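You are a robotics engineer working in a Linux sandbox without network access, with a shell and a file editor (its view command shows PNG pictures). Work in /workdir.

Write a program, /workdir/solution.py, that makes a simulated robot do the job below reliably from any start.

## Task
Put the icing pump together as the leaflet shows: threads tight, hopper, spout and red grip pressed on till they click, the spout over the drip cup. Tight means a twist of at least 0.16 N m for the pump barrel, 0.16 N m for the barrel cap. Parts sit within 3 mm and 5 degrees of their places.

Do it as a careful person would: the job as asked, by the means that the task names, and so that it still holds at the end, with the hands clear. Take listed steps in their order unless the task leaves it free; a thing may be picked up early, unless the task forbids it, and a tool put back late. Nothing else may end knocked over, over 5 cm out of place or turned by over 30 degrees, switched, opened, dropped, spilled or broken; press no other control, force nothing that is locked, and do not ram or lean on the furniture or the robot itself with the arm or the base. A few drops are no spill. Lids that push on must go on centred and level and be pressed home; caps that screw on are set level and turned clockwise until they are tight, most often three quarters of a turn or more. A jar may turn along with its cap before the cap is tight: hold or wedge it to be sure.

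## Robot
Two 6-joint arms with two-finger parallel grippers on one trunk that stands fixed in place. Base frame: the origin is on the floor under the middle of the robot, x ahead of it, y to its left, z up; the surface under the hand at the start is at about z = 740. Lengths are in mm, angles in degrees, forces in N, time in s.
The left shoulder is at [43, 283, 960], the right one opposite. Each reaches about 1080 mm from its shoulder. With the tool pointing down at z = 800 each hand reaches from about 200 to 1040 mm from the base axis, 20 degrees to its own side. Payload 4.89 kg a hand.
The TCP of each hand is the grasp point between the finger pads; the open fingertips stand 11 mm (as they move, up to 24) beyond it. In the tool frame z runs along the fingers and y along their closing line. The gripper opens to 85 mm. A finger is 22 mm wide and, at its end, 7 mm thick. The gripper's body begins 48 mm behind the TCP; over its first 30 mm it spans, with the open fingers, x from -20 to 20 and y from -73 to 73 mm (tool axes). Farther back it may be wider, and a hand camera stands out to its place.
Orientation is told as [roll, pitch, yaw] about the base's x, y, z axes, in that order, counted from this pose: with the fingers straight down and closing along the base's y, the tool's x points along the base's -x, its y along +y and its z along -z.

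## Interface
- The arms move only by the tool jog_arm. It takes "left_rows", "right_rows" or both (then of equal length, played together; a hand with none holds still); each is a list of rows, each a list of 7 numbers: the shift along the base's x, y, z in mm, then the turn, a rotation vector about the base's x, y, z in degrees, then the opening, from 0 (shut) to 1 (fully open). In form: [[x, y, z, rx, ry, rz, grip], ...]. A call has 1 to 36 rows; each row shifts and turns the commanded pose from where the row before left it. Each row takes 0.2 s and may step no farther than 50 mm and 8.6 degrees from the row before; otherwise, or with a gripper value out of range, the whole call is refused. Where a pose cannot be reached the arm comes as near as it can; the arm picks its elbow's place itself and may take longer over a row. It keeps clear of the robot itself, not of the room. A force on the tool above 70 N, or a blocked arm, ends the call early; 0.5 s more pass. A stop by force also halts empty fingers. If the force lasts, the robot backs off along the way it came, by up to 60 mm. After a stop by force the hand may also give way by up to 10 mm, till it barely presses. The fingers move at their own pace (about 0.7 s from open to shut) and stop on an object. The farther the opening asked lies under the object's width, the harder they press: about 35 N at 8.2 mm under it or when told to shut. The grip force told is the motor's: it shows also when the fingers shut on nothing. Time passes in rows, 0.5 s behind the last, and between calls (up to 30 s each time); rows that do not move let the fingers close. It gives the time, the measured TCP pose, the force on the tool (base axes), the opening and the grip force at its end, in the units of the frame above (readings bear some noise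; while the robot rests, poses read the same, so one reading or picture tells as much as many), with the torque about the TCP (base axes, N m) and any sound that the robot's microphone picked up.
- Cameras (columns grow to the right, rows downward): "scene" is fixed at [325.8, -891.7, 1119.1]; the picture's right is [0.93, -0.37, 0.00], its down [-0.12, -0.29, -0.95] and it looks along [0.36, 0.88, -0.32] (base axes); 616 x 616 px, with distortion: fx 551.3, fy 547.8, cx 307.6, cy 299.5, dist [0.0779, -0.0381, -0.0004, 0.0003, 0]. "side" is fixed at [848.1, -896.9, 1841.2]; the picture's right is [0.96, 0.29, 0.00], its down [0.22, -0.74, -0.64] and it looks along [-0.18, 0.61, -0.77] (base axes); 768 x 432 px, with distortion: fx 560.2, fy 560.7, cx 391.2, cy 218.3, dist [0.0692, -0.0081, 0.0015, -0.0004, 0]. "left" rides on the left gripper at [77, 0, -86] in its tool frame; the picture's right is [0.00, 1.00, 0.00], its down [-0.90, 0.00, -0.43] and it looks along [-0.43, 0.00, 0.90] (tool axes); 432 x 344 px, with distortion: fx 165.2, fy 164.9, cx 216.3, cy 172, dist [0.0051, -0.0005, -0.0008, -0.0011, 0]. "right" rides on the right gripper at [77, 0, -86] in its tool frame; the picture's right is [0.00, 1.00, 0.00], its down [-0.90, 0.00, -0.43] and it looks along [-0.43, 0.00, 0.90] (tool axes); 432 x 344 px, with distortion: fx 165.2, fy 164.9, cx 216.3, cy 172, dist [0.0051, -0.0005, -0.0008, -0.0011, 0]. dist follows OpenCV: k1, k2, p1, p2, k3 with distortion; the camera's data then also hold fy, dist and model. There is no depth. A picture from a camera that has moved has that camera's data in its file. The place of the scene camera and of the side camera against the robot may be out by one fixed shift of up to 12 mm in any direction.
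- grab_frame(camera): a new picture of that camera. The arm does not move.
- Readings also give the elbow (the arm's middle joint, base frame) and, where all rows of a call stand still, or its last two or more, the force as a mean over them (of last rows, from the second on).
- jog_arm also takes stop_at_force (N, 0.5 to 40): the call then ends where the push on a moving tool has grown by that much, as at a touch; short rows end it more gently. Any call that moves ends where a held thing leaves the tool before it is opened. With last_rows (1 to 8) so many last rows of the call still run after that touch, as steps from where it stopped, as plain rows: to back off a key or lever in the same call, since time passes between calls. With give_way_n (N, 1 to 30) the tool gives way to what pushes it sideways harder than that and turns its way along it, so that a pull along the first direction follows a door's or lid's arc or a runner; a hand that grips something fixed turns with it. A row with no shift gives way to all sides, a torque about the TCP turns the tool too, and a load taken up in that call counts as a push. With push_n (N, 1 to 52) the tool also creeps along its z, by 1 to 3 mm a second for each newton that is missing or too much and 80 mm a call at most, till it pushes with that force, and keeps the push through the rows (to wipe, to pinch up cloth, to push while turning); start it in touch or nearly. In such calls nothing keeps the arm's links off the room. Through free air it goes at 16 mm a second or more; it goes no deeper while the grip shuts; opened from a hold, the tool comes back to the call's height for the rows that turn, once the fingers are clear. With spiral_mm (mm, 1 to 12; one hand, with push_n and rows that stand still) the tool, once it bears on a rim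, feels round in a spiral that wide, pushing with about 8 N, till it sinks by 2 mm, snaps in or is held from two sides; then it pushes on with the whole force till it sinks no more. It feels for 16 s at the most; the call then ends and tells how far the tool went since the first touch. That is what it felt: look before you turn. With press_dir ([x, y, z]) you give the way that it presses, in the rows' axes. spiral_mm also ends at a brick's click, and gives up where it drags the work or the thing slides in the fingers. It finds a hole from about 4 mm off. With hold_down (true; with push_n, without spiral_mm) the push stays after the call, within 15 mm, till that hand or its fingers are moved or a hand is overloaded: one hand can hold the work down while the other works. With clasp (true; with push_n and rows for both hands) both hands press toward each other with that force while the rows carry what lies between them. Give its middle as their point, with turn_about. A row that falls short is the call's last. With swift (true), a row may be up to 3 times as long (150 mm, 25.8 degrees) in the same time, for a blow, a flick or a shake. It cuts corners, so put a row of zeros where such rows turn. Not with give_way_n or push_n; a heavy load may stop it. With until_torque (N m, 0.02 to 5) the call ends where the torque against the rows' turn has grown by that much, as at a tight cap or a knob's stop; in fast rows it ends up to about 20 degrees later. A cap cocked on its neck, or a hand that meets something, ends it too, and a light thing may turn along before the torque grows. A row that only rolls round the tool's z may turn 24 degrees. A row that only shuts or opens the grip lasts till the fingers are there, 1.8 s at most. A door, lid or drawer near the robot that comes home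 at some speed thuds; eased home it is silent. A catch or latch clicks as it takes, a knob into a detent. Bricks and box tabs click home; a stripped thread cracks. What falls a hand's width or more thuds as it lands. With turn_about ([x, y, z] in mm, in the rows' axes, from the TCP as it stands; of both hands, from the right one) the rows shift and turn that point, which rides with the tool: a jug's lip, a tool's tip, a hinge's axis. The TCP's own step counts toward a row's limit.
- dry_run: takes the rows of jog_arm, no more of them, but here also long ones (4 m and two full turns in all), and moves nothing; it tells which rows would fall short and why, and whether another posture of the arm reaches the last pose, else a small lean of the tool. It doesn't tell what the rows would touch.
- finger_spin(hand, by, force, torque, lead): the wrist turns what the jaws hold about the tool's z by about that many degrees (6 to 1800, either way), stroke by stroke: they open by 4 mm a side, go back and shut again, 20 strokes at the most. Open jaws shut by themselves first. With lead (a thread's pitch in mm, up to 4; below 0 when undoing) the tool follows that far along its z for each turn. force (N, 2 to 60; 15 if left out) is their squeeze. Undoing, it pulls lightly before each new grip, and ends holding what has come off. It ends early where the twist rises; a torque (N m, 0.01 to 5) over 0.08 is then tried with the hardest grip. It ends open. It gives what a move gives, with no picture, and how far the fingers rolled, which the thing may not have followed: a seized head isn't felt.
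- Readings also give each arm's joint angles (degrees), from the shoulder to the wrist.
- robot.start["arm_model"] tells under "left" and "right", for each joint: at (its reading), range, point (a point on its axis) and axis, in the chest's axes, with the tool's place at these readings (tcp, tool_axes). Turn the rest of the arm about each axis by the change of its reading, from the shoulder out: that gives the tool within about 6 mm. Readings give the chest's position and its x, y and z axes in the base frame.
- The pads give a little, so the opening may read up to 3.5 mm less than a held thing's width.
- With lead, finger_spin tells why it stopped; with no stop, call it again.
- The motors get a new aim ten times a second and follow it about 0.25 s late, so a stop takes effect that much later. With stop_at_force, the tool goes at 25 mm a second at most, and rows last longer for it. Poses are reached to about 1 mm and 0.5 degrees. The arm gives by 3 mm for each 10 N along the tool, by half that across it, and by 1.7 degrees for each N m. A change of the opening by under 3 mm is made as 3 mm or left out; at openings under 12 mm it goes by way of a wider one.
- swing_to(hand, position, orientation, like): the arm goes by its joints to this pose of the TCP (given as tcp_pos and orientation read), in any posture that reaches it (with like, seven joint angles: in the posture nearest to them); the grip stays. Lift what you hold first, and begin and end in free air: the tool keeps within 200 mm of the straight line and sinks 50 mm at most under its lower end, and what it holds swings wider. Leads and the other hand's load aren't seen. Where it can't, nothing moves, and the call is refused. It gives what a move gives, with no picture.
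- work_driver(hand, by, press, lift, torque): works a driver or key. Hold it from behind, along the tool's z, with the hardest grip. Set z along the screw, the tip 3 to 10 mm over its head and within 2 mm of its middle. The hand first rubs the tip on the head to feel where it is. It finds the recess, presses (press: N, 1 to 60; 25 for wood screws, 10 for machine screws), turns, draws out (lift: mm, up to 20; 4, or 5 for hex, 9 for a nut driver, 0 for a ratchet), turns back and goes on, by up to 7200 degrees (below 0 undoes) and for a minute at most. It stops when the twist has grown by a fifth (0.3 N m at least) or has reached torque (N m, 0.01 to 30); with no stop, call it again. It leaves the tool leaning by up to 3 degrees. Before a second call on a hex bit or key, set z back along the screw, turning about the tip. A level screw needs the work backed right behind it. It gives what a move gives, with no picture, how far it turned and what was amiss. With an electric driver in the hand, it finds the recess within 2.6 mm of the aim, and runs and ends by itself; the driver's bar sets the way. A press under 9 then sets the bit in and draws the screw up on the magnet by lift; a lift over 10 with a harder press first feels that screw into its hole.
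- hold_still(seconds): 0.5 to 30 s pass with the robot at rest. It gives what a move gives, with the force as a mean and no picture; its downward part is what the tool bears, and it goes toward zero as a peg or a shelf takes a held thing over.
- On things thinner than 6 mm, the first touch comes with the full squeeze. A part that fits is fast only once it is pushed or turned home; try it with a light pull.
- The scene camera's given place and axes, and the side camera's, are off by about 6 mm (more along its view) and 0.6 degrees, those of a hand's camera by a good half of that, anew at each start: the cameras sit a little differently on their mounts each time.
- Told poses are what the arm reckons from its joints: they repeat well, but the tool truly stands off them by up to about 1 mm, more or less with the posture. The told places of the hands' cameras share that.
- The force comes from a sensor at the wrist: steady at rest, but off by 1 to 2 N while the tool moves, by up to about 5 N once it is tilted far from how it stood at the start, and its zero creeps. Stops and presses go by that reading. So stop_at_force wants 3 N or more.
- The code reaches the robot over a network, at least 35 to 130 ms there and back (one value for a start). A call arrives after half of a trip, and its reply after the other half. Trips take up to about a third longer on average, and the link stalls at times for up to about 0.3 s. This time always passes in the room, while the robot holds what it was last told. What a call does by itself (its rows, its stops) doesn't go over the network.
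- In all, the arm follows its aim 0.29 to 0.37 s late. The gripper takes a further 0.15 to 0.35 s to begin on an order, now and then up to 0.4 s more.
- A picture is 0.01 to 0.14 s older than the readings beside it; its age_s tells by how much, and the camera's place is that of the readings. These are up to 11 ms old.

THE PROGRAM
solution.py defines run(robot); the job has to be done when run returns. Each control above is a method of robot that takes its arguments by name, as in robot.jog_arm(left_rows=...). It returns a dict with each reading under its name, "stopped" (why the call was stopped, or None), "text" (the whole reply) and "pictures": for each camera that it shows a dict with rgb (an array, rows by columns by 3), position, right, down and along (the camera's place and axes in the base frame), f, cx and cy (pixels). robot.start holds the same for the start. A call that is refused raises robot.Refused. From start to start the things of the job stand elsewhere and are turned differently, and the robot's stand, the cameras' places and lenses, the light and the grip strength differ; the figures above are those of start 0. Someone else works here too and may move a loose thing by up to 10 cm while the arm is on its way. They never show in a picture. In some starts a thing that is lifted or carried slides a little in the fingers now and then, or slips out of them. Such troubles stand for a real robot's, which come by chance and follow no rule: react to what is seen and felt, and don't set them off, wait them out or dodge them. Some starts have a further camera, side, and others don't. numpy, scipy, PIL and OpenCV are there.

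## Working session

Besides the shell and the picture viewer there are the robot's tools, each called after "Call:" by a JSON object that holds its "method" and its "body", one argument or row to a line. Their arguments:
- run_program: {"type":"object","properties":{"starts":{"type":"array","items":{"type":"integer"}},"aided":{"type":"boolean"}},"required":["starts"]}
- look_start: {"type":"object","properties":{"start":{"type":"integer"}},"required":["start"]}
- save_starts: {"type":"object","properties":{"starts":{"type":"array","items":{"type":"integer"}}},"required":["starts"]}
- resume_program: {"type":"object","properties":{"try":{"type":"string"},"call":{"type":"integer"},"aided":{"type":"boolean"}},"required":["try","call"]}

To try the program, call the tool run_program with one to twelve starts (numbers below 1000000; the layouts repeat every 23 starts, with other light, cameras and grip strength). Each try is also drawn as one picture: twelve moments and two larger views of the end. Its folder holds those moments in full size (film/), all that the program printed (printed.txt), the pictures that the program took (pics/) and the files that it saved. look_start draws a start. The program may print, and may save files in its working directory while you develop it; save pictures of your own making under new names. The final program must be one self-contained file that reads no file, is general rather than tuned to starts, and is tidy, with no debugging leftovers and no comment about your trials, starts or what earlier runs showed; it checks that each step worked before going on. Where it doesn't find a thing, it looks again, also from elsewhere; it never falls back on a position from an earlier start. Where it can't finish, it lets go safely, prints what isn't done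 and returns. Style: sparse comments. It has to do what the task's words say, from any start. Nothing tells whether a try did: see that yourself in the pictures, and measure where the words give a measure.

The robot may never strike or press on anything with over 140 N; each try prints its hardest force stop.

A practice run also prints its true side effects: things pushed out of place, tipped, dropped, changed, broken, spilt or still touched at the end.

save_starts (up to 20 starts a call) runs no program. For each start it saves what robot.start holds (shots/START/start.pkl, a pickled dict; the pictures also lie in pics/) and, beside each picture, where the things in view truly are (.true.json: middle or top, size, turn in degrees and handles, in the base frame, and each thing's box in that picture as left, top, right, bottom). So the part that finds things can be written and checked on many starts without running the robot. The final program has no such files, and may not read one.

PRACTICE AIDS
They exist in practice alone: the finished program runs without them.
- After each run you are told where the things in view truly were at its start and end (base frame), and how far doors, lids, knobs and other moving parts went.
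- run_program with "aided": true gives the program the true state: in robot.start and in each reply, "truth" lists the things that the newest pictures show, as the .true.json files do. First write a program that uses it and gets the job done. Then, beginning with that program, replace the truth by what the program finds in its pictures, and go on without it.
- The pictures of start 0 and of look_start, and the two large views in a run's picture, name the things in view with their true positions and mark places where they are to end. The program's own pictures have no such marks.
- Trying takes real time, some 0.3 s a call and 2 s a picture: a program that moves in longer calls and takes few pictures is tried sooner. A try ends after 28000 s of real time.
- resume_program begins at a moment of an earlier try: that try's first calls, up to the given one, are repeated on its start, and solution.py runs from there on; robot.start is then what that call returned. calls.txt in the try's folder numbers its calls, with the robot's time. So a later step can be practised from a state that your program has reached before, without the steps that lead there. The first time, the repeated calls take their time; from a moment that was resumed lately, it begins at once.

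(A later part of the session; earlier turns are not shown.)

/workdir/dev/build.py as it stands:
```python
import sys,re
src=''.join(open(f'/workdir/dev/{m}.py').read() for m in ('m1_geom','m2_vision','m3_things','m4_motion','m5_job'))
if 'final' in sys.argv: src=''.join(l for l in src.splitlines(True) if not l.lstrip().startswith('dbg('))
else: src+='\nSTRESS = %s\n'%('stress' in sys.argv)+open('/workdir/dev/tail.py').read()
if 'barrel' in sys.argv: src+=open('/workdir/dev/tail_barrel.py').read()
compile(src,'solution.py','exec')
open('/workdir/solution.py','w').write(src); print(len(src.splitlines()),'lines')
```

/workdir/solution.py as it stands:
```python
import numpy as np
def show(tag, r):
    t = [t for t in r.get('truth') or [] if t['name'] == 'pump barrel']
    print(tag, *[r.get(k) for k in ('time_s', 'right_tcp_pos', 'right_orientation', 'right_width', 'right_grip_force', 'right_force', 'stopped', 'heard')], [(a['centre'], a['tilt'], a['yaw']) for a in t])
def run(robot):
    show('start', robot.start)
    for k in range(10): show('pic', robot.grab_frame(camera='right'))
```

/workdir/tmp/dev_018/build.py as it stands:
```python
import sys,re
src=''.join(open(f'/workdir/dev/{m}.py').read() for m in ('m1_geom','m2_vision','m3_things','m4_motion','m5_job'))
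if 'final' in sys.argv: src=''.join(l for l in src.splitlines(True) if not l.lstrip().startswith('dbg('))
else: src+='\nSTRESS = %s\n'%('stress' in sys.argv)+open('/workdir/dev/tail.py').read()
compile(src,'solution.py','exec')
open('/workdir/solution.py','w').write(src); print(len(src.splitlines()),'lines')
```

```bash
cd /workdir && cat dev/m2_vision.py
```

```text
# ---------------------------------------------------------------- shapes

class Shape:
    """A rigid body of turned pieces and boxes, which knows its edges as seen from any place."""

    CELL, BEVEL = 0.25, 0.3

    def __init__(self):
        self.rings, self.walls, self.lines, self.turned, self.boxes, self.sheets = [], [], [], [], [], []

    def lathe(self, profile, place=np.eye(4), soft=(), clear=False):
        """Adds the solid whose section is the (r, z) profile. Corners listed in soft show only against the background."""
        p = np.array(profile, float)
        faces = unit(np.roll(p, -1, 0) - p)[:, ::-1] * [1, -1]
        for i, (corner, a, b) in enumerate(zip(p, np.roll(faces, 1, 0), faces)):
            rounding = 0.0 if i in soft or clear else self.BEVEL * (a[0] * b[1] - a[1] * b[0])
            if corner[0] > 0 and not (clear and i in soft):
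                self.rings.append((place, *(corner - rounding * (a + b)), (a, b) if i in soft else None))
        self.walls += [(place, *a, *b) for a, b in zip(p, p[1:]) if b[1] > a[1] and a[0] + b[0] > 0]
        for a, b in zip(p, p[1:]):
            self.sheets += [apply(place, circle(r, z, 3)) for r, z in np.linspace(a, b, int(norm(b - a) / 3) + 2)]
        if not clear:
            low = p[:, 1].min()
            mask = np.zeros((int(np.ptp(p[:, 1]) / self.CELL) + 12, int(p[:, 0].max() / self.CELL) + 12), np.uint8)
            cv2.fillPoly(mask, [np.int32(((p - [0, low]) / self.CELL + [0, 4]) * 16)], 1, shift=4)
            self.turned.append((inverse(place), low, cv2.erode(mask, np.ones((5, 5), np.uint8)) > 0))
        return self

    def rod(self, a, b, r):
        a, b = np.array(a, float), np.array(b, float)
        self.lathe([(0, 0), (r, 0), (r, norm(b - a)), (0, norm(b - a))], pose(a, swing(Z, b - a)))
        del self.rings[-2:]

    def box(self, low, high, trim=0.0):
        low, high = np.array(low, float), np.array(high, float)
        self.boxes.append((low + 0.3, high - 0.3))
        for z in (low[2], high[2]):
            self.lines += [([low[0] + trim, y, z], [high[0] - trim, y, z]) for y in (low[1], high[1])]
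            self.lines += [([x, low[1] + trim, z], [x, high[1] - trim, z]) for x in (low[0], high[0])]
        xs, ys = (np.arange(low[k], high[k], 4) for k in (0, 1))
        self.sheets += [grid(*zip(low, high)), grid(xs, [low[1], high[1]], [high[2] - 2]), grid([low[0], high[0]], ys, [high[2] - 2])]
        return self

    @cached_property
    def skin(self):
        return np.vstack(self.sheets)

    @cached_property
    def hull(self):
        return self.skin[ConvexHull(self.skin).vertices]

    @cached_property
    def centre(self):
        return (self.skin.min(0) + self.skin.max(0)) / 2

    @cached_property
    def radius(self):
        return norm(self.hull - self.centre).max()

    def holds(self, pts):
        inside = np.zeros(pts.shape[:-1], bool)
        for back, low, mask in self.turned:
            p = apply(back, pts)
            row = np.clip((p[..., 2] - low) / self.CELL + 4.5, 0, mask.shape[0] - 1).astype(int)
            col = np.minimum(np.hypot(p[..., 0], p[..., 1]) / self.CELL + 0.5, mask.shape[1] - 1).astype(int)
            inside |= mask[row, col]
        for low, high in self.boxes:
            inside |= ((pts > low) & (pts < high)).all(-1)
        return inside

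    def outline(self, eye, gap, covers=()):
        """Points about gap apart on the edges seen from eye, and their directions. covers: (shape, way into its frame)."""
        pts, ways, lines = [], [], list(self.lines)
        for place, r, z, faces in self.rings:
            p = circle(r, z, gap)
            if faces:
                ray = apply(inverse(place), eye) - p
                ray = np.c_[dot(ray[:, :2], p[:, :2]) / r, ray[:, 2]]
                p = p[(ray @ faces[0]) * (ray @ faces[1]) < 0]
            pts.append(apply(place, p))
            ways.append(np.c_[-p[:, 1], p[:, 0], 0 * p[:, 2]] / r @ place[:3, :3].T)
        for place, r0, z0, r1, z1 in self.walls:
            e = apply(inverse(place), eye)
            c = (r0 + (r1 - r0) / (z1 - z0) * (e[2] - z0)) / max(np.hypot(e[0], e[1]), 1e-6)
            if abs(c) < 1:
                for t in np.arctan2(e[1], e[0]) + np.arccos(c) * np.array([1, -1]):
                    lines.append(apply(place, [[r * np.cos(t), r * np.sin(t), z] for r, z in ((r0, z0), (r1, z1))]))
        for a, b in np.array(lines).reshape(-1, 2, 3):
            n = int(round(norm(b - a) / gap))
            pts.append(a + np.outer((np.arange(n) + 0.5) / max(n, 1), b - a))
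            ways.append(np.tile(unit(b - a), (n, 1)))
        pts, ways = np.vstack(pts), np.vstack(ways)
        rays = pts[:, None] + unit(eye - pts)[:, None] * np.cumsum(np.linspace(0.9, 5.0, 32))[:, None]
        seen = ~self.holds(rays).any(1)
        for shape, into in covers:
            seen[seen] = ~shape.holds(apply(into, rays[seen])).any(1)
        return pts[seen], ways[seen]

    @cached_property
    def sketches(self):
        """Outlines of one length from all round, and a tree that picks one by the direction of view."""
        k = np.arange(200) + 0.5
        z = 1 - 2 * k / len(k)
        sides = np.c_[np.sqrt(1 - z * z) * np.cos(2.4 * k), np.sqrt(1 - z * z) * np.sin(2.4 * k), z]
        table = []
        for side in sides:
            edge = np.stack(self.outline(self.centre + side * 230, self.radius / 12))
            table.append(edge[:, np.linspace(0, edge.shape[1] - 1, 48).astype(int)])
        return cKDTree(sides), np.float32(table)


# ---------------------------------------------------------------- seeing

# ranges of hue, saturation and brightness
COLOURS = {
    "red": ((-16, 16), (0.4, 1), (0.15, 9)),
    "maroon": ((-20, 16), (0.2, 1), (0.15, 9)),
    "yellow": ((38, 60), (0.45, 1), (0.25, 9)),
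    "green": ((110, 165), (0.33, 1), (0.1, 9)),
    "blue": ((200, 225), (0.44, 1), (0.2, 9)),
    "slate": ((185, 220), (0.15, 0.42), (0.2, 9)),
    "black": ((-60, 300), (0, 0.22), (0, 0.38)),
    "white": ((-60, 300), (0, 0.15), (0.36, 9)),
    "grey": ((-60, 300), (0, 0.2), (0.15, 9)),
}
MOUNT = pose([76.8, 0, -85.8], turn(Y * -25.49) @ turn(Z * 90))


class Camera:
    """A hand camera's own faults: how far its mount is off, and its colour cast."""

    def __init__(self):
        self.error, self.white = np.eye(4), np.ones(3)

    def balance(self, views):
        px = np.vstack([v.rgb[:190:3, ::3].reshape(-1, 3) / 255 for v in views])
        px = px[(px.max(1) > 0.55) & (px.max(1) < 0.95) & (np.ptp(px, axis=1) < 0.25 * px.max(1))]
        if len(px) > 500:
            self.white = np.median(px / px.mean(1, keepdims=True), 0)


class View:
    """One picture of a hand camera, freed of distortion."""

    BINS, WHITE = 8, 50000

    def __init__(self, picture, camera, width, held=()):
        self.camera, self.width, self.held, self.tints = camera, width, held, {}
        self.told = pose(picture["position"], Rotation.from_matrix(np.array([picture[k] for k in ("right", "down", "along")]).T).as_matrix())
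        self.focal = np.float32([picture["f"], picture.get("fy", picture["f"])])
        self.middle = np.float32([picture["cx"], picture["cy"]])
        K = np.vstack([np.c_[np.diag(self.focal), self.middle], Z])
        self.size = np.array(picture["rgb"].shape[1::-1])
        maps = cv2.initUndistortRectifyMap(K, np.array(picture.get("dist", [0.0] * 5), float), None, K, tuple(self.size), cv2.CV_32FC1)
        self.rgb = cv2.remap(np.uint8(picture["rgb"]), *maps, cv2.INTER_CUBIC, borderMode=cv2.BORDER_REPLICATE)
        self.soft = cv2.GaussianBlur(np.uint16(np.sqrt(self.rgb / 255) * self.WHITE), (0, 0), 0.6)

    @property
    def place(self):
        return self.told @ self.camera.error

    @property
    def eye(self):
        return self.place[:3, 3]

    def pixels(self, pts):
        return pts[..., :2] / np.maximum(pts[..., 2:], 1) * self.focal + self.middle

    def project(self, pts):
        return self.pixels(apply(inverse(self.place), pts))

    def at(self, image, uv, *layer):
        col, row = (np.clip(uv[..., k] + 0.5, 0, self.size[k] - 1).astype(np.int32) for k in (0, 1))
        return image[(*layer, row, col)]

    def free(self, things=()):
        """Where the picture shows neither the fingers, nor what they hold, nor these things."""
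        mask = np.zeros(self.size[::-1], np.uint8)
        mask[3:280, 3:-3] = 1
        clouds = [apply(inverse(MOUNT @ self.camera.error), c) for c in [*finger_corners(self.width), *self.held]]
        for pts in clouds + [apply(inverse(self.place) @ t.pose, t.shape.hull) for t in things]:
            if (pts[:, 2] > 5).any():
                cv2.fillConvexPoly(mask, cv2.convexHull(np.int32(self.pixels(pts).clip(-2e4, 2e4).round())), 0)
        return cv2.erode(mask, np.ones((5, 5), np.uint8)) > 0

    def tint(self, colour):
        if colour not in self.tints:
            rgb = cv2.GaussianBlur(np.float32(self.rgb / self.camera.white / 255), (0, 0), 0.7)
            hsv = cv2.cvtColor(rgb, cv2.COLOR_RGB2HSV)
            hsv[..., 0] = (hsv[..., 0] + 60) % 360 - 60
            low, high = np.array(COLOURS[colour]).T
            self.tints = {colour: ((hsv >= low) & (hsv <= high)).all(-1)}
        return self.tints[colour]

    @cached_property
    def response(self):
        """For each direction, how near each pixel is to an edge that runs that way (in hundredths)."""
        gx, gy = (cv2.Sobel(self.soft, cv2.CV_32F, *d, scale=0.125 / self.WHITE) for d in ((1, 0), (0, 1)))
        a, b = dot(gx, gx) - dot(gy, gy), 2 * dot(gx, gy)
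        size, across = np.hypot(a, b) ** 0.5, np.arctan2(b, a) / 2
        v, u = np.indices(size.shape, np.float32)
        sides = [cv2.remap(size, u + s * np.cos(across), v + s * np.sin(across), cv2.INTER_LINEAR) for s in (-1, 1)]
        edge = np.clip((size - 0.01) / 0.025, 0, 1) * (size >= np.maximum(*sides))
        layers = [edge * np.clip(-np.cos(2 * (across - np.pi * k / self.BINS)), 0, 1) ** 3 for k in range(self.BINS)]
        layers = np.array([np.minimum(3 * cv2.GaussianBlur(np.float32(m), (0, 0), 1.2), 1) for m in layers])
        return np.int8(100 * (layers - cv2.GaussianBlur(layers.mean(0), (0, 0), 5)))

    def bins(self, way):
        return np.round(np.arctan2(way[..., 1], way[..., 0]) * (self.BINS / np.pi)).astype(np.int32) % self.BINS

    def edges(self, shape, T, free, covers, reach, slide=0):
        """Pairs outline points with the picture's edges within reach pixels: points, normals, offsets, weights.

        With slide, the outline is first shifted as a whole, by up to so many pixels, to where it fits best."""
        eye = apply(inverse(T), self.eye)
        gap = max(shape.radius / 40, 1.5 * norm(eye - shape.centre) / self.focal[0])
        pts, ways = shape.outline(eye, gap, [(c.shape, inverse(c.pose) @ T) for c in covers])
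        uv = self.project(apply(T, pts))
        along = unit(self.project(apply(T, pts + 0.1 * ways)) - uv)
        pts = apply(T, pts)
        keep = self.at(free, uv) & ((pts - self.eye) @ self.place[:3, 2] > 20)
        pts, uv, along = pts[keep], uv[keep], along[keep]
        if not len(pts):
            return pts, uv, np.zeros(0), np.zeros(0)
        normal, shift = along[:, ::-1] * [1, -1], np.zeros(2)
        if slide:
            shifts = grid(*[np.arange(-slide, slide + 1)] * 2)
            shift = shifts[self.at(self.response, uv + shifts[:, None], self.bins(along)).sum(1).argmax()]
        s = np.arange(-reach - 1, reach + 1.01, 0.5)
        line = (uv + shift)[:, None] + normal[:, None] * s[:, None]
        cuts = [cv2.remap(self.soft, np.float32(line + k * along[:, None]), None, cv2.INTER_CUBIC) / self.WHITE for k in (-1, 0, 1)]
        mean = sum(cuts) / 3
        step = norm(mean[:, 2:] - mean[:, :-2])
        skew = norm(cuts[2] - cuts[0])[:, 2:-2] / 2
        before, here, after, s = step[:, :-2], step[:, 1:-1], step[:, 2:], s[2:-2]
        strength = np.clip((here - 1.5 * skew - 0.005) / 0.03, 0, 1) * (here >= after) * (here > before)
        best = np.arange(len(pts)), (strength * np.minimum(here, 0.1) ** 0.5 * np.exp(-2 * (s / reach) ** 2)).argmax(1)
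        fine = np.clip(0.25 * (before - after) / np.minimum(before - 2 * here + after, -1e-6), -0.25, 0.25)
        return pts, normal, s[best[1]] + fine[best] + normal @ shift, strength[best]


class Sight:
    """Views in which to find a thing. The others are blanked out; covers only hide what lies behind them."""

    def __init__(self, views, others=(), covers=()):
        self.views, self.covers = [(v, v.free(others)) for v in views], covers

    def fit(self, thing, T, slack=(9, 9, 9, 9, 9, 9), reaches=(4, 3, 2, 1.5, 1.5), slide=0, axes=np.eye(3), camera=None):
        """The pose near T whose outline fits best. slack (mm, degrees, along axes) holds it back; a camera given is set right too."""
        stiff = 1 / np.square(np.r_[slack, [6.0] * 3 + [0.8] * 3 if camera else [1e-5] * 6])
        total = np.zeros(12)
        for turn_number, reach in enumerate(reaches):
            middle, rows, offs, weights = apply(T, thing.shape.centre), [], [], []
            for view, free in self.views:
                pts, normal, off, weight = view.edges(thing.shape, T, free, self.covers, reach, slide * (turn_number == 0))
                seen, g = apply(inverse(view.place), pts), normal * view.focal
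                g = np.c_[g, -dot(g, seen[:, :2]) / seen[:, 2]] / seen[:, 2:]
                world = g @ view.place[:3, :3].T
                rows.append(np.c_[world @ axes, np.radians(np.cross(pts - middle, world)) @ axes, -g, -np.radians(np.cross(seen, g))])
                offs.append(off)
                weights.append(weight)
            J, off, weight = np.vstack(rows), np.concatenate(offs), np.concatenate(weights)
            x = np.zeros(12)
            for scale in (reach + slide * (turn_number == 0), reach / 2, reach / 3, reach / 3):
                w = weight / (1 + ((off - J @ x) / scale) ** 2)
                x = np.linalg.solve(J.T * w @ J + np.diag(stiff), J.T @ (w * off) - stiff * total)
            total += x
            rot = turn(axes @ x[3:6])
            T = pose(middle - rot @ middle + axes @ x[:3], rot) @ T
            if camera:
                camera.error = camera.error @ pose(x[6:9], turn(x[9:]))
        return T

    def support(self, thing, T):
        """The share of the outline that lies on edges, lessened where the colour is wrong or little is seen."""
        hits, total, tinted = 0.0, 0.0, []
        for view, free in self.views:
            _, _, off, weight = view.edges(thing.shape, T, free, self.covers, 1.5)
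            hits, total = hits + (weight * np.exp(-(off / 0.9) ** 2)).sum(), total + len(off)
            uv = view.project(apply(T, thing.core))
            tinted += list(view.at(view.tint(thing.colour), uv)[view.at(free, uv)])
        return hits / (total + 2 * min(thing.shape.radius, 50)) * min(1.0, sum(tinted) / (len(tinted) + 1) / 0.6)

    def best(self, thing, fits):
        """The best of these fits, where one that accounts for more edges counts for more."""
        def length(T):
            return sum(len(thing.shape.outline(apply(inverse(T), view.eye), 2)[0]) for view, _ in self.views)
        return max(fits, key=lambda fit: fit[0] * length(fit[1]) ** 0.5)

    def settle(self, thing, T, floor, slide=0):
        """Fits the thing as it can rest near T, leaning or flat on the floor: support, pose and whether it is flat."""
        shape = thing.shape
        T = self.fit(thing, T, (9, 9, 9, 4, 4, 6), (3, 2, 1.5, 1.5), slide)
        gap = floor.gap(apply(T, shape.skin))
        fits = [(self.support(thing, T) / (1 + (gap / (15 if gap > 0 else 8)) ** 2), T, False)]
        if abs(T[2, 2]) > 0.85:
            rot, middle = swing(T[:3, 2], Z * np.sign(T[2, 2])) @ T[:3, :3], apply(T, shape.centre)
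            F = pose(middle - rot @ shape.centre, rot)
            F = self.fit(thing, shifted(F, -Z * floor.gap(apply(F, shape.skin))), (9, 9, 0.05, 0.01, 0.01, 6), (3, 2, 1.5, 1.5))
            if abs(floor.gap(apply(F, shape.skin))) < 1:
                fits.append((self.support(thing, F) * 1.1, F, True))
        return max(fits, key=lambda f: f[0])

    def rate(self, thing, rot, middle, thin=1):
        """Like support, but rough and for many poses, given as rotations and places of the thing's centre."""
        shape = thing.shape
        tree, table = shape.sketches
        hits, total, tinted, tried = np.zeros((4, len(rot)), np.float32)
        for view, free in self.views:
            centre = np.float32(apply(inverse(view.place), middle))
            near = (centre[:, 2] > 30) & (norm(centre) < 330 + 1.5 * shape.radius)
            near = np.flatnonzero(near & (abs(view.pixels(centre) - view.size / 2) < view.size * 0.6).all(1))
            for i in np.array_split(near, len(near) // 4000 + 1):
                R, c = np.float32(rot[i].transpose(0, 2, 1) @ view.place[:3, :3]), centre[i, None]
                edge = table[tree.query(-unit((R @ c.transpose(0, 2, 1))[..., 0]))[1]][:, :, ::thin]
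                pts = (edge[:, 0] - np.float32(shape.centre)) @ R + c
                uv = view.pixels(pts)
                ok = view.at(free, uv)
                hits[i] += (view.at(view.response, uv, view.bins(view.pixels(pts + edge[:, 1] @ R) - uv)) * ok).sum(1)
                total[i] += ok.sum(1)
                uv = view.pixels(np.float32(thing.core[::thin] - shape.centre) @ R + c)
                ok = view.at(free, uv)
                tinted[i] += (view.at(view.tint(thing.colour), uv) & ok).sum(1)
                tried[i] += ok.sum(1)
        return (hits / 100 / (total + 48 / thin) + 0.1) * np.minimum(1, tinted / (tried + 1) / 0.7)

    def likely(self, thing, spots):
        """For each spot, how much of the thing's colour and how many edges the views show round it."""
        tinted, busy, seen = np.zeros((3, len(spots)))
        for view, free in self.views:
            uv, far = view.project(spots), (spots - view.eye) @ view.place[:3, 2]
            ok = view.at(free, uv) & (far > 30) & (norm(spots - view.eye) < 330 + thing.shape.radius)
            blur = (int(thing.shape.radius * 1.2) | 1,) * 2
            tinted += ok * view.at(cv2.blur(np.float32(view.tint(thing.colour) & free), blur), uv)
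            busy += ok * view.at(cv2.blur(np.float32(view.response.max(0) * free), blur), uv)
            seen += ok
        return np.minimum(tinted, 0.2 * seen) * busy / (seen + 0.5) ** 2

    def search(self, thing, spots, floor, rng, keep=6):
        """The best fits of the thing, resting in any way at any of these spots on the floor."""
        shape, found = thing.shape, []
        spots = spots[np.argsort(-self.likely(thing, spots + Z * min(shape.radius / 2, 15)))]
        for rots in thing.rests:
            some = spots[:thing.tries // len(rots)]
            rot = np.repeat(rots, len(some), 0)
            middle = np.tile(some, (len(rots), 1)) - Z * ((shape.hull - shape.centre) @ rots[0][2]).min()
            first = np.argsort(-self.rate(thing, rot, middle, thin=2))[:2000]
            first = first[distinct(rot[first], middle[first], thing, 6, 40)]
            found.append((rot[first], middle[first]))
        rot, middle = (np.vstack(a) for a in zip(*found))
        feet = shape.hull[::len(shape.hull) // 40 + 1] - shape.centre
        for spread in (1.0, 1.0, 0.7, 0.7, 0.5, 0.4, 0.3):
            jitter = rng.normal(size=(2, len(rot), 16, 3)) * spread * (np.arange(16) > 0)[:, None]
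            rots = turn(jitter[0].reshape(-1, 3) * min(8, 300 / shape.radius)) @ np.repeat(rot, 16, 0)
            middles = (middle[:, None] + jitter[1] * 2).reshape(-1, 3)
            gap = floor.gap(feet @ rots.transpose(0, 2, 1) + middles[:, None])
            score = (self.rate(thing, rots, middles) / (1 + (gap / 20) ** 2)).reshape(-1, 16)
            best = (np.arange(len(rot)) * 16 + score.argmax(1))[np.argsort(-score.max(1))]
            rot, middle = rots[best], middles[best]
        fits = [self.near(middle[i], shape.radius).settle(thing, pose(middle[i] - rot[i] @ shape.centre, rot[i]), floor)
                for i in distinct(rot, middle, thing, 8, keep)]
        return sorted(fits, key=lambda f: -f[0])

    def near(self, point, radius):
        """The few views that show this place best."""
        close = Sight([], covers=self.covers)
        seeing = [(v, f) for v, f in self.views if v.at(f, v.project(point)) or radius > 100]
        close.views = sorted(seeing, key=lambda s: norm(s[0].eye - point))[:4 if radius < 100 else 8] or self.views[:1]
        return close


def distinct(rot, middle, thing, apart, count):
    """The first poses of a list that differ from all those taken before them."""
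    taken, left = [], np.ones(len(rot), bool)
    while left.any() and len(taken) < count:
        i = left.argmax()
        taken.append(i)
        alike = dot(rot[:, :, thing.telling], rot[i, :, thing.telling]) > 0.85
        left &= ~(alike & (norm(middle - middle[i]) < apart) & (dot(rot[:, :, 2], rot[i, :, 2]) > 0.85))
    return taken
```

```bash
cd /workdir && python dev/build.py barrel
```

```text
1711 lines
```

Call:
{"method": "run_program", "body": {
  "starts": [26,27,28,29,30,32,33,35,36],
  "aided": true
}}

```text
start 26: the program ran to its end; ended at 214 s after 85 calls; force stops 0; side effects: pump barrel on the floor; picture: runs/023_start26/film.png
truly, at the start (base frame, mm): pump base middle [714.0, 98.0, 777.0], turned 161.0 degrees; inlet valve middle [587.0, 296.0, 769.0], turned 27.0 degrees; outlet valve middle [699.0, 265.0, 769.0], turned 81.0 degrees; gasket ring middle [708.0, 504.0, 754.0], turned 27.0 degrees; hopper lid middle [545.0, 419.0, 761.0], turned 113.0 degrees; drip cup middle [797.0, 307.0, 765.0], turned -90.0 degrees; piston middle [663.0, -269.0, 800.0], turned 49.0 degrees; stroke collar middle [597.0, -232.0, 757.0], turned 0.0 degrees; hopper middle [796.0, 395.0, 794.0], turned -9.0 degrees; pump barrel middle [838.0, -190.0, 769.0], turned 61.0 degrees; barrel cap middle [560.0, -94.0, 758.0], turned 115.0 degrees; plunger grip middle [570.0, -393.0, 755.0], turned -107.0 degrees; spout middle [807.0, -340.0, 755.0], turned -18.0 degrees; hopper board middle [713.0, 382.0, 751.0], turned -90.0 degrees; barrel board middle [695.0, -208.0, 756.0], turned -92.0 degrees
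truly, at the end (base frame, mm): pump base middle [714.0, 98.0, 777.0], turned 161.0 degrees; inlet valve middle [587.0, 296.0, 769.0], turned 27.0 degrees; outlet valve middle [699.0, 265.0, 769.0], turned 81.0 degrees; gasket ring middle [708.0, 504.0, 754.0], turned 27.0 degrees; hopper lid middle [545.0, 419.0, 761.0], turned 113.0 degrees; drip cup middle [797.0, 307.0, 765.0], turned -90.0 degrees; piston middle [663.0, -269.0, 800.0], turned 49.0 degrees; stroke collar middle [597.0, -232.0, 757.0], turned 0.0 degrees; hopper middle [796.0, 395.0, 794.0], turned -9.0 degrees; pump barrel middle [548.0, -753.0, 22.0], turned 115.0 degrees; barrel cap middle [560.0, -94.0, 758.0], turned 115.0 degrees; plunger grip middle [570.0, -393.0, 755.0], turned -107.0 degrees; spout middle [807.0, -340.0, 755.0], turned -18.0 degrees; barrel board middle [695.0, -208.0, 756.0], turned -92.0 degrees; pump leaflet middle [997.0, 64.0, 873.0], turned -91.0 degrees; hopper board middle [713.0, 382.0, 751.0], turned -90.0 degrees
RESULT low 16 k 3/22 tilt 75 h 18 at [ 819. -174.  796.] -> 639 mm t92 z22

start 27: the program ran to its end; ended at 561 s after 240 calls; force stops 0; side effects: none; picture: runs/023_start27/film.png
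truly, at the start (base frame, mm): pump base middle [608.0, 81.0, 777.0], turned 119.0 degrees; inlet valve middle [894.0, 460.0, 759.0], turned -128.0 degrees; outlet valve middle [669.0, 501.0, 769.0], turned 140.0 degrees; gasket ring middle [714.0, 371.0, 754.0], turned -90.0 degrees; hopper lid middle [621.0, 423.0, 765.0], turned -95.0 degrees; drip cup middle [793.0, 359.0, 765.0], turned 168.0 degrees; piston middle [719.0, -151.0, 800.0], turned 55.0 degrees; stroke collar middle [621.0, -207.0, 757.0], turned -166.0 degrees; hopper middle [772.0, 493.0, 794.0], turned -87.0 degrees; pump barrel middle [843.0, -163.0, 771.0], turned 115.0 degrees; barrel cap middle [874.0, -271.0, 756.0], turned -110.0 degrees; plunger grip middle [905.0, -360.0, 755.0], turned 64.0 degrees; spout middle [704.0, -380.0, 757.0], turned 161.0 degrees; barrel board middle [725.0, -230.0, 756.0], turned -90.0 degrees; hopper board middle [724.0, 386.0, 751.0], turned -90.0 degrees; pump leaflet middle [985.0, 80.0, 873.0], turned -90.0 degrees
truly, at the end (base frame, mm): pump base middle [608.0, 81.0, 777.0], turned 119.0 degrees; inlet valve middle [894.0, 460.0, 759.0], turned -128.0 degrees; outlet valve middle [669.0, 501.0, 769.0], turned 140.0 degrees; gasket ring middle [714.0, 371.0, 754.0], turned -90.0 degrees; hopper lid middle [621.0, 423.0, 765.0], turned -95.0 degrees; drip cup middle [793.0, 359.0, 765.0], turned 168.0 degrees; piston middle [733.0, -121.0, 800.0], turned 56.0 degrees; stroke collar middle [621.0, -207.0, 757.0], turned -166.0 degrees; hopper middle [772.0, 493.0, 794.0], turned -87.0 degrees; pump barrel middle [481.0, -89.0, 777.0], turned 139.0 degrees; barrel cap middle [893.0, -274.0, 748.0], turned -105.0 degrees; plunger grip middle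 [905.0, -360.0, 755.0], turned 64.0 degrees; spout middle [704.0, -380.0, 757.0], turned 161.0 degrees; barrel board middle [725.0, -230.0, 756.0], turned -90.0 degrees; hopper board middle [724.0, 386.0, 751.0], turned -90.0 degrees
RESULT low 16 k 6/30 tilt 94 h 36 at [ 743. -195.  808.] -> 28 mm t92 z772
RESULT low 10 k 7/46 tilt 67 h 56 at [ 700. -209.  841.] -> 170 mm t95 z770
RESULT low 16 k 23/27 tilt 13 h 15 at [ 499. -297.  797.] -> 16 mm t0 z777
RESULT low 10 k 2/10 tilt 0 h 10 at [ 491. -292.  788.] -> 6 mm t0 z777
RESULT low 16 k 13/28 tilt 0 h 16 at [539. -91. 794.] -> 2 mm t0 z777
RESULT low 10 k 10/15 tilt 0 h 22 at [571.  51. 848.] -> 99 mm t92 z762
RESULT low 16 k 13/17 tilt 7 h 16 at [ 466. -131.  796.] -> 17 mm t0 z777
RESULT low 10 k 1/18 tilt 0 h 10 at [482. -90. 788.] -> 22 mm t0 z777
RESULT low 16 k 2/18 tilt 0 h 16 at [491. -74. 794.] -> 18 mm t0 z777

start 28: the program ran to its end; ended at 575 s after 237 calls; force stops 0; side effects: none; picture: runs/023_start28/film.png
truly, at the start (base frame, mm): pump base middle [582.0, 46.0, 777.0], turned 29.0 degrees; inlet valve middle [584.0, 223.0, 769.0], turned 21.0 degrees; outlet valve middle [681.0, 215.0, 769.0], turned 29.0 degrees; gasket ring middle [665.0, 325.0, 754.0], turned -90.0 degrees; hopper lid middle [555.0, 383.0, 765.0], turned 163.0 degrees; drip cup middle [742.0, 246.0, 765.0], turned -4.0 degrees; piston middle [713.0, -174.0, 800.0], turned -170.0 degrees; stroke collar middle [537.0, -335.0, 757.0], turned 2.0 degrees; hopper middle [750.0, 400.0, 794.0], turned -90.0 degrees; pump barrel middle [656.0, -426.0, 767.0], turned -61.0 degrees; barrel cap middle [817.0, -395.0, 755.0], turned -80.0 degrees; plunger grip middle [552.0, -452.0, 755.0], turned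 67.0 degrees; spout middle [824.0, -301.0, 758.0], turned 58.0 degrees; barrel board middle [675.0, -280.0, 756.0], turned -90.0 degrees; hopper board middle [675.0, 340.0, 751.0], turned -90.0 degrees; pump leaflet middle [942.0, 61.0, 873.0], turned -89.0 degrees
truly, at the end (base frame, mm): pump base middle [582.0, 46.0, 777.0], turned 29.0 degrees; inlet valve middle [584.0, 223.0, 769.0], turned 21.0 degrees; outlet valve middle [681.0, 215.0, 769.0], turned 29.0 degrees; gasket ring middle [665.0, 325.0, 754.0], turned -90.0 degrees; hopper lid middle [555.0, 383.0, 765.0], turned 163.0 degrees; drip cup middle [742.0, 246.0, 765.0], turned -4.0 degrees; piston middle [713.0, -174.0, 800.0], turned -170.0 degrees; stroke collar middle [537.0, -335.0, 757.0], turned 2.0 degrees; hopper middle [750.0, 400.0, 794.0], turned -90.0 degrees; pump barrel middle [628.0, -130.0, 761.0], turned 100.0 degrees; barrel cap middle [817.0, -395.0, 755.0], turned -80.0 degrees; plunger grip middle [552.0, -452.0, 755.0], turned 67.0 degrees; spout middle [824.0, -301.0, 758.0], turned 56.0 degrees; hopper board middle [675.0, 340.0, 751.0], turned -90.0 degrees; pump leaflet middle [942.0, 61.0, 873.0], turned -89.0 degrees; barrel board middle [675.0, -280.0, 756.0], turned -90.0 degrees
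RESULT low 16 k 2/26 tilt 92 h 17 at [ 621. -398.  788.] -> 28 mm t102 z767
RESULT low 10 k 13/40 tilt 101 h 15 at [ 499. -274.  782.] -> 14 mm t92 z761
RESULT low 16 k 1/17 tilt 83 h 16 at [ 477. -264.  783.] -> 21 mm t92 z762
RESULT low 10 k 13/24 tilt 57 h 9 at [ 437. -212.  788.] -> 27 mm t92 z762
RESULT low 16 k 3/17 tilt 74 h 15 at [ 421. -231.  787.] -> 16 mm t92 z762
RESULT low 10 k 18/21 tilt 0 h 12 at [ 440. -210.  790.] -> 8 mm t0 z777
RESULT low 16 k 4/24 tilt 0 h 16 at [ 467. -142.  794.] -> 3 mm t0 z777
RESULT low 10 k 7/20 tilt 0 h 11 at [517. -47. 804.] -> 5 mm t0 z795
RESULT low 16 k 9/13 tilt 0 h 28 at [571.  65. 854.] -> 203 mm t92 z761

start 29: the program ran to its end; ended at 561 s after 239 calls; force stops 0; side effects: none; picture: runs/023_start29/film.png
truly, at the start (base frame, mm): pump base middle [613.0, 56.0, 777.0], turned 171.0 degrees; inlet valve middle [878.0, 484.0, 759.0], turned -135.0 degrees; outlet valve middle [756.0, 298.0, 769.0], turned -20.0 degrees; gasket ring middle [686.0, 364.0, 754.0], turned -135.0 degrees; hopper lid middle [623.0, 480.0, 765.0], turned 2.0 degrees; drip cup middle [777.0, 349.0, 765.0], turned -90.0 degrees; piston middle [644.0, -255.0, 800.0], turned 154.0 degrees; stroke collar middle [559.0, -275.0, 751.0], turned 98.0 degrees; hopper middle [786.0, 515.0, 794.0], turned 40.0 degrees; pump barrel middle [811.0, -173.0, 772.0], turned -78.0 degrees; barrel cap middle [891.0, -318.0, 748.0], turned 151.0 degrees; plunger grip middle [815.0, -250.0, 765.0], turned 130.0 degrees; spout middle [725.0, -357.0, 757.0], turned 90.0 degrees; barrel board middle [717.0, -229.0, 756.0], turned -90.0 degrees; hopper board middle [725.0, 390.0, 751.0], turned -90.0 degrees
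truly, at the end (base frame, mm): pump base middle [613.0, 56.0, 777.0], turned 171.0 degrees; inlet valve middle [878.0, 484.0, 759.0], turned -135.0 degrees; outlet valve middle [756.0, 298.0, 769.0], turned -20.0 degrees; gasket ring middle [686.0, 364.0, 754.0], turned -135.0 degrees; hopper lid middle [623.0, 480.0, 765.0], turned 2.0 degrees; drip cup middle [777.0, 349.0, 765.0], turned -90.0 degrees; piston middle [644.0, -255.0, 800.0], turned 154.0 degrees; stroke collar middle [559.0, -275.0, 751.0], turned 98.0 degrees; hopper middle [786.0, 515.0, 794.0], turned 40.0 degrees; pump barrel middle [439.0, -154.0, 777.0], turned -97.0 degrees; barrel cap middle [891.0, -318.0, 748.0], turned 151.0 degrees; plunger grip middle [815.0, -250.0, 765.0], turned 130.0 degrees; spout middle [725.0, -357.0, 757.0], turned 90.0 degrees; barrel board middle [717.0, -229.0, 756.0], turned -90.0 degrees; hopper board middle [725.0, 390.0, 751.0], turned -90.0 degrees
RESULT low 10 k 24/41 tilt 92 h 10 at [ 480. -139.  772.] -> 10 mm t92 z762
RESULT low 16 k 6/14 tilt 47 h 14 at [ 475. -135.  796.] -> 70 mm t92 z762
RESULT low 10 k 11/23 tilt 62 h 7 at [ 436. -169.  784.] -> 23 mm t92 z762
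RESULT low 16 k 6/16 tilt 50 h 15 at [ 433. -163.  797.] -> 42 mm t92 z762
RESULT low 10 k 4/21 tilt 92 h 10 at [ 440. -159.  771.] -> 4 mm t92 z762
RESULT low 16 k 4/16 tilt 62 h 14 at [ 435. -167.  791.] -> 143 mm t92 z762
RESULT low 10 k 6/28 tilt 92 h 10 at [ 396. -170.  771.] -> 13 mm t92 z762
RESULT low 16 k 12/17 tilt 14 h 16 at [ 430. -162.  798.] -> 16 mm t0 z777
RESULT low 10 k 1/21 tilt 0 h 10 at [ 442. -155.  788.] -> 3 mm t0 z777

start 30: the program ran to its end; ended at 501 s after 201 calls; force stops 0; side effects: none; picture: runs/023_start30/film.png
truly, at the start (base frame, mm): pump base middle [606.0, 17.0, 777.0], turned -76.0 degrees; inlet valve middle [494.0, 206.0, 759.0], turned -31.0 degrees; outlet valve middle [714.0, 235.0, 769.0], turned 126.0 degrees; gasket ring middle [670.0, 316.0, 754.0], turned -91.0 degrees; hopper lid middle [529.0, 361.0, 763.0], turned -121.0 degrees; drip cup middle [758.0, 298.0, 765.0], turned -174.0 degrees; piston middle [729.0, -343.0, 800.0], turned 114.0 degrees; stroke collar middle [546.0, -296.0, 757.0], turned 113.0 degrees; hopper middle [687.0, 445.0, 794.0], turned -41.0 degrees; pump barrel middle [837.0, -426.0, 766.0], turned -108.0 degrees; barrel cap middle [777.0, -197.0, 758.0], turned 47.0 degrees; plunger grip middle [526.0, -480.0, 755.0], turned -110.0 degrees; spout middle [680.0, -428.0, 758.0], turned -122.0 degrees; barrel board middle [675.0, -280.0, 756.0], turned -90.0 degrees; hopper board middle [680.0, 330.0, 751.0], turned -91.0 degrees
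truly, at the end (base frame, mm): pump base middle [606.0, 17.0, 777.0], turned -76.0 degrees; inlet valve middle [494.0, 206.0, 759.0], turned -31.0 degrees; outlet valve middle [714.0, 235.0, 769.0], turned 126.0 degrees; gasket ring middle [670.0, 316.0, 754.0], turned -91.0 degrees; hopper lid middle [529.0, 361.0, 763.0], turned -121.0 degrees; drip cup middle [758.0, 298.0, 765.0], turned -174.0 degrees; piston middle [729.0, -343.0, 800.0], turned 114.0 degrees; stroke collar middle [546.0, -296.0, 757.0], turned 113.0 degrees; hopper middle [687.0, 445.0, 794.0], turned -41.0 degrees; pump barrel middle [104.0, 141.0, 67.0], turned 47.0 degrees; barrel cap middle [777.0, -197.0, 758.0], turned 47.0 degrees; plunger grip middle [526.0, -480.0, 755.0], turned -110.0 degrees; spout middle [680.0, -428.0, 758.0], turned -121.0 degrees; pump leaflet middle [945.0, 27.0, 873.0], turned -91.0 degrees; barrel board middle [675.0, -280.0, 756.0], turned -90.0 degrees; hopper board middle [680.0, 330.0, 751.0], turned -91.0 degrees
RESULT low 16 k 13/34 tilt 59 h 37 at [ 664. -320.  825.] -> 33 mm t92 z772
RESULT low 10 k 1/39 tilt 91 h 11 at [ 670. -296.  783.] -> 4 mm t92 z771
RESULT low 16 k 18/22 tilt 7 h 16 at [ 449. -195.  796.] -> 7 mm t0 z777
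RESULT low 10 k 18/22 tilt 0 h 22 at [629.   3. 848.] -> 100 mm t95 z778
RESULT low 16 k 12/15 tilt 0 h 16 at [ 440. -189.  794.] -> 34 mm t0 z777
RESULT low 10 k 13/20 tilt 0 h 11 at [602. -29. 837.] -> 18 mm t13 z800
RESULT low 16 k 3/9 tilt 7 h 27 at [614. -14. 856.] -> 532 mm t92 z67

start 32: the program ran to its end; ended at 1306 s after 549 calls; force stops 0; side effects: none; picture: runs/023_start32/film.png
truly, at the start (base frame, mm): pump base middle [540.0, 179.0, 777.0], turned -1.0 degrees; inlet valve middle [477.0, 376.0, 750.0], turned -95.0 degrees; outlet valve middle [742.0, 458.0, 769.0], turned -11.0 degrees; gasket ring middle [628.0, 331.0, 754.0], turned -50.0 degrees; hopper lid middle [502.0, 463.0, 761.0], turned 8.0 degrees; drip cup middle [754.0, 369.0, 765.0], turned -92.0 degrees; piston middle [604.0, -136.0, 800.0], turned -121.0 degrees; stroke collar middle [511.0, -142.0, 747.0], turned 69.0 degrees; hopper middle [669.0, 561.0, 794.0], turned 19.0 degrees; pump barrel middle [605.0, -322.0, 762.0], turned -68.0 degrees; barrel cap middle [529.0, 47.0, 748.0], turned 79.0 degrees; plunger grip middle [741.0, -322.0, 755.0], turned 173.0 degrees; spout middle [863.0, -245.0, 752.0], turned -85.0 degrees; barrel board middle [678.0, -142.0, 756.0], turned -89.0 degrees; hopper board middle [671.0, 447.0, 751.0], turned -92.0 degrees
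truly, at the end (base frame, mm): pump base middle [540.0, 179.0, 777.0], turned -1.0 degrees; inlet valve middle [477.0, 376.0, 750.0], turned -95.0 degrees; outlet valve middle [742.0, 458.0, 769.0], turned -11.0 degrees; gasket ring middle [628.0, 331.0, 754.0], turned -50.0 degrees; hopper lid middle [502.0, 463.0, 761.0], turned 8.0 degrees; drip cup middle [754.0, 369.0, 765.0], turned -92.0 degrees; piston middle [602.0, -118.0, 800.0], turned -122.0 degrees; stroke collar middle [511.0, -142.0, 747.0], turned 69.0 degrees; hopper middle [669.0, 561.0, 794.0], turned 19.0 degrees; pump barrel middle [667.0, -294.0, 761.0], turned 143.0 degrees; barrel cap middle [529.0, 47.0, 748.0], turned 79.0 degrees; plunger grip middle [741.0, -322.0, 755.0], turned 173.0 degrees; spout middle [863.0, -245.0, 752.0], turned -85.0 degrees; hopper board middle [671.0, 447.0, 751.0], turned -92.0 degrees; barrel board middle [676.0, -124.0, 756.0], turned -90.0 degrees
RESULT low 10 k 1/34 tilt 89 h 16 at [ 618. -296.  779.] -> 63 mm t92 z762
RESULT low 16 k 3/20 tilt 75 h 15 at [ 655. -293.  787.] -> 23 mm t92 z762
RESULT low 10 k 1/32 tilt 92 h 11 at [ 670. -285.  782.] -> 10 mm t92 z761
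the barrel is not to be seen
the barrel is not to be seen
the barrel is not to be seen
the barrel is not to be seen
the grip missed
the barrel is not to be seen

start 33: the program ran to its end; ended at 571 s after 237 calls; force stops 0; side effects: none; picture: runs/023_start33/film.png
truly, at the start (base frame, mm): pump base middle [590.0, 80.0, 777.0], turned 167.0 degrees; inlet valve middle [533.0, 228.0, 759.0], turned 66.0 degrees; outlet valve middle [713.0, 457.0, 769.0], turned 14.0 degrees; gasket ring middle [683.0, 371.0, 754.0], turned -175.0 degrees; hopper lid middle [559.0, 405.0, 761.0], turned -43.0 degrees; drip cup middle [803.0, 353.0, 765.0], turned 168.0 degrees; piston middle [685.0, -309.0, 800.0], turned -98.0 degrees; stroke collar middle [633.0, -230.0, 757.0], turned -90.0 degrees; hopper middle [807.0, 519.0, 794.0], turned 41.0 degrees; pump barrel middle [756.0, -389.0, 762.0], turned 18.0 degrees; barrel cap middle [564.0, -331.0, 753.0], turned 108.0 degrees; plunger grip middle [657.0, -434.0, 755.0], turned 121.0 degrees; spout middle [924.0, -312.0, 752.0], turned 16.0 degrees; hopper board middle [722.0, 397.0, 751.0], turned -92.0 degrees; barrel board middle [725.0, -230.0, 756.0], turned -90.0 degrees; pump leaflet middle [990.0, 117.0, 873.0], turned -92.0 degrees
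truly, at the end (base frame, mm): pump base middle [590.0, 80.0, 777.0], turned 167.0 degrees; inlet valve middle [533.0, 228.0, 759.0], turned 66.0 degrees; outlet valve middle [713.0, 457.0, 769.0], turned 14.0 degrees; gasket ring middle [683.0, 371.0, 754.0], turned -175.0 degrees; hopper lid middle [559.0, 405.0, 761.0], turned -43.0 degrees; drip cup middle [803.0, 353.0, 765.0], turned 168.0 degrees; piston middle [685.0, -309.0, 800.0], turned -98.0 degrees; stroke collar middle [633.0, -230.0, 757.0], turned -90.0 degrees; hopper middle [807.0, 519.0, 794.0], turned 41.0 degrees; pump barrel middle [411.0, -63.0, 762.0], turned -42.0 degrees; barrel cap middle [563.0, -331.0, 753.0], turned 108.0 degrees; plunger grip middle [657.0, -434.0, 755.0], turned 121.0 degrees; spout middle [924.0, -312.0, 752.0], turned 16.0 degrees; barrel board middle [725.0, -230.0, 756.0], turned -90.0 degrees; hopper board middle [722.0, 397.0, 751.0], turned -92.0 degrees
RESULT low 16 k 17/44 tilt 73 h 17 at [ 749. -291.  799.] -> 48 mm t90 z769
RESULT low 10 k 5/18 tilt 62 h 10 at [ 743. -277.  797.] -> 25 mm t92 z772
RESULT low 16 k 9/37 tilt 84 h 38 at [ 797. -251.  814.] -> 88 mm t92 z772
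RESULT low 10 k 12/21 tilt 37 h 10 at [ 743. -210.  804.] -> 48 mm t92 z772
RESULT low 16 k 10/35 tilt 84 h 16 at [ 780. -186.  792.] -> 27 mm t92 z772
RESULT low 10 k 19/23 tilt 6 h 11 at [ 764. -162.  801.] -> 3 mm t0 z787
RESULT low 16 k 18/22 tilt 0 h 28 at [583.  44. 854.] -> 97 mm t92 z762
RESULT low 10 k 8/52 tilt 61 h 8 at [545. -76. 786.] -> 8 mm t92 z761
RESULT low 16 k 11/19 tilt 33 h 15 at [ 500. -124.  798.] -> 108 mm t92 z762

start 35: the program ran to its end; ended at 571 s after 237 calls; force stops 0; side effects: none; picture: runs/023_start35/film.png
truly, at the start (base frame, mm): pump base middle [704.0, -13.0, 777.0], turned 69.0 degrees; inlet valve middle [545.0, 164.0, 769.0], turned -68.0 degrees; outlet valve middle [616.0, 196.0, 769.0], turned 93.0 degrees; gasket ring middle [624.0, 266.0, 754.0], turned -156.0 degrees; hopper lid middle [569.0, 379.0, 765.0], turned 74.0 degrees; drip cup middle [727.0, 229.0, 765.0], turned -75.0 degrees; piston middle [674.0, -354.0, 800.0], turned 87.0 degrees; stroke collar middle [519.0, -302.0, 751.0], turned -95.0 degrees; hopper middle [724.0, 398.0, 794.0], turned 52.0 degrees; pump barrel middle [848.0, -436.0, 762.0], turned -100.0 degrees; barrel cap middle [573.0, -212.0, 758.0], turned 83.0 degrees; plunger grip middle [781.0, -358.0, 765.0], turned 159.0 degrees; spout middle [734.0, -471.0, 760.0], turned -119.0 degrees; hopper board middle [675.0, 290.0, 751.0], turned -90.0 degrees; barrel board middle [675.0, -330.0, 756.0], turned -90.0 degrees; pump leaflet middle [935.0, -20.0, 873.0], turned -90.0 degrees
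truly, at the end (base frame, mm): pump base middle [704.0, -13.0, 777.0], turned 69.0 degrees; inlet valve middle [545.0, 164.0, 769.0], turned -68.0 degrees; outlet valve middle [616.0, 196.0, 769.0], turned 93.0 degrees; gasket ring middle [624.0, 266.0, 754.0], turned -156.0 degrees; hopper lid middle [569.0, 379.0, 765.0], turned 74.0 degrees; drip cup middle [727.0, 229.0, 765.0], turned -75.0 degrees; piston middle [653.0, -352.0, 800.0], turned 81.0 degrees; stroke collar middle [519.0, -302.0, 751.0], turned -95.0 degrees; hopper middle [724.0, 398.0, 794.0], turned 52.0 degrees; pump barrel middle [521.0, -10.0, 762.0], turned -68.0 degrees; barrel cap middle [573.0, -212.0, 758.0], turned 83.0 degrees; plunger grip middle [781.0, -358.0, 765.0], turned 159.0 degrees; spout middle [734.0, -471.0, 760.0], turned -119.0 degrees; hopper board middle [675.0, 290.0, 751.0], turned -90.0 degrees; brown carton front bottom flap middle [421.0, 65.0, 445.0], turned to 0.0 degrees (shut 90.0, open 0.0); barrel board middle [675.0, -330.0, 756.0], turned -90.0 degrees
truly, parts that move: brown carton front bottom flap turns from 90 (shut) to 0 (open) degrees: 0 at the start, 0 to 0 on the way, 0 at the end
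RESULT low 16 k 8/43 tilt 74 h 39 at [ 762. -335.  821.] -> 37 mm t92 z772
RESULT low 10 k 28/48 tilt 90 h 21 at [476. -40. 783.] -> 25 mm t92 z761
RESULT low 16 k 4/14 tilt 57 h 16 at [487. -18. 795.] -> 54 mm t92 z762
RESULT low 10 k 11/22 tilt 69 h 8 at [477.  16. 782.] -> 53 mm t92 z762
RESULT low 16 k 3/14 tilt 66 h 16 at [497. -13. 791.] -> 76 mm t92 z762
RESULT low 10 k 1/23 tilt 92 h 10 at [526. -49. 771.] -> 7 mm t92 z762
RESULT low 16 k 5/14 tilt 53 h 16 at [505. -14. 796.] -> 32 mm t92 z762
RESULT low 10 k 2/21 tilt 92 h 10 at [501.   4. 771.] -> 5 mm t92 z761
RESULT low 16 k 7/15 tilt 36 h 16 at [484.   9. 799.] -> 42 mm t92 z762

start 36: the program ran to its end; ended at 569 s after 240 calls; force stops 0; side effects: pump barrel on the floor; picture: runs/023_start36/film.png
truly, at the start (base frame, mm): pump base middle [533.0, -22.0, 777.0], turned -83.0 degrees; inlet valve middle [796.0, 243.0, 759.0], turned -56.0 degrees; outlet valve middle [630.0, 168.0, 769.0], turned -104.0 degrees; gasket ring middle [722.0, 189.0, 754.0], turned -61.0 degrees; hopper lid middle [543.0, 290.0, 765.0], turned 98.0 degrees; drip cup middle [716.0, 265.0, 765.0], turned 3.0 degrees; piston middle [688.0, -255.0, 800.0], turned 101.0 degrees; stroke collar middle [525.0, -281.0, 747.0], turned 40.0 degrees; hopper middle [664.0, 366.0, 794.0], turned 13.0 degrees; pump barrel middle [850.0, -272.0, 764.0], turned 7.0 degrees; barrel cap middle [859.0, -372.0, 748.0], turned 105.0 degrees; plunger grip middle [582.0, -452.0, 765.0], turned -106.0 degrees; spout middle [687.0, -487.0, 758.0], turned -33.0 degrees; hopper board middle [635.0, 284.0, 751.0], turned -86.0 degrees; barrel board middle [691.0, -342.0, 756.0], turned -88.0 degrees; pump leaflet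 middle [941.0, -23.0, 873.0], turned -88.0 degrees
truly, at the end (base frame, mm): pump base middle [533.0, -22.0, 777.0], turned -83.0 degrees; inlet valve middle [796.0, 243.0, 759.0], turned -56.0 degrees; outlet valve middle [630.0, 168.0, 769.0], turned -104.0 degrees; gasket ring middle [722.0, 189.0, 754.0], turned -61.0 degrees; hopper lid middle [543.0, 290.0, 765.0], turned 98.0 degrees; drip cup middle [716.0, 265.0, 765.0], turned 3.0 degrees; piston middle [686.0, -255.0, 800.0], turned 100.0 degrees; stroke collar middle [492.0, -362.0, 747.0], turned 43.0 degrees; hopper middle [664.0, 366.0, 794.0], turned 13.0 degrees; pump barrel middle [232.0, -426.0, 22.0], turned -17.0 degrees; barrel cap middle [859.0, -372.0, 748.0], turned 105.0 degrees; plunger grip middle [582.0, -452.0, 765.0], turned -106.0 degrees; spout middle [687.0, -487.0, 758.0], turned -33.0 degrees; barrel board middle [691.0, -342.0, 756.0], turned -88.0 degrees; pump leaflet middle [944.0, -21.0, 873.0], turned -87.0 degrees; hopper board middle [635.0, 284.0, 751.0], turned -86.0 degrees
RESULT low 16 k 5/32 tilt 73 h 16 at [ 764. -300.  798.] -> 40 mm t92 z771
RESULT low 10 k 26/42 tilt 92 h 10 at [ 440. -411.  771.] -> 28 mm t92 z762
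RESULT low 16 k 2/17 tilt 79 h 15 at [ 415. -403.  784.] -> 13 mm t92 z762
RESULT low 10 k 4/22 tilt 92 h 10 at [ 440. -411.  772.] -> 6 mm t92 z762
RESULT low 16 k 14/17 tilt 0 h 16 at [ 440. -411.  794.] -> 10 mm t0 z777
RESULT low 10 k 12/30 tilt 0 h 10 at [ 495. -239.  788.] -> 12 mm t0 z777
RESULT low 16 k 2/19 tilt 0 h 16 at [ 510. -222.  794.] -> 5 mm t0 z777
RESULT low 10 k 2/17 tilt 0 h 21 at [ 518. -187.  799.] -> 17 mm t0 z777
RESULT low 16 k 4/16 tilt 0 h 19 at [ 531. -142.  845.] -> 413 mm t92 z22
```

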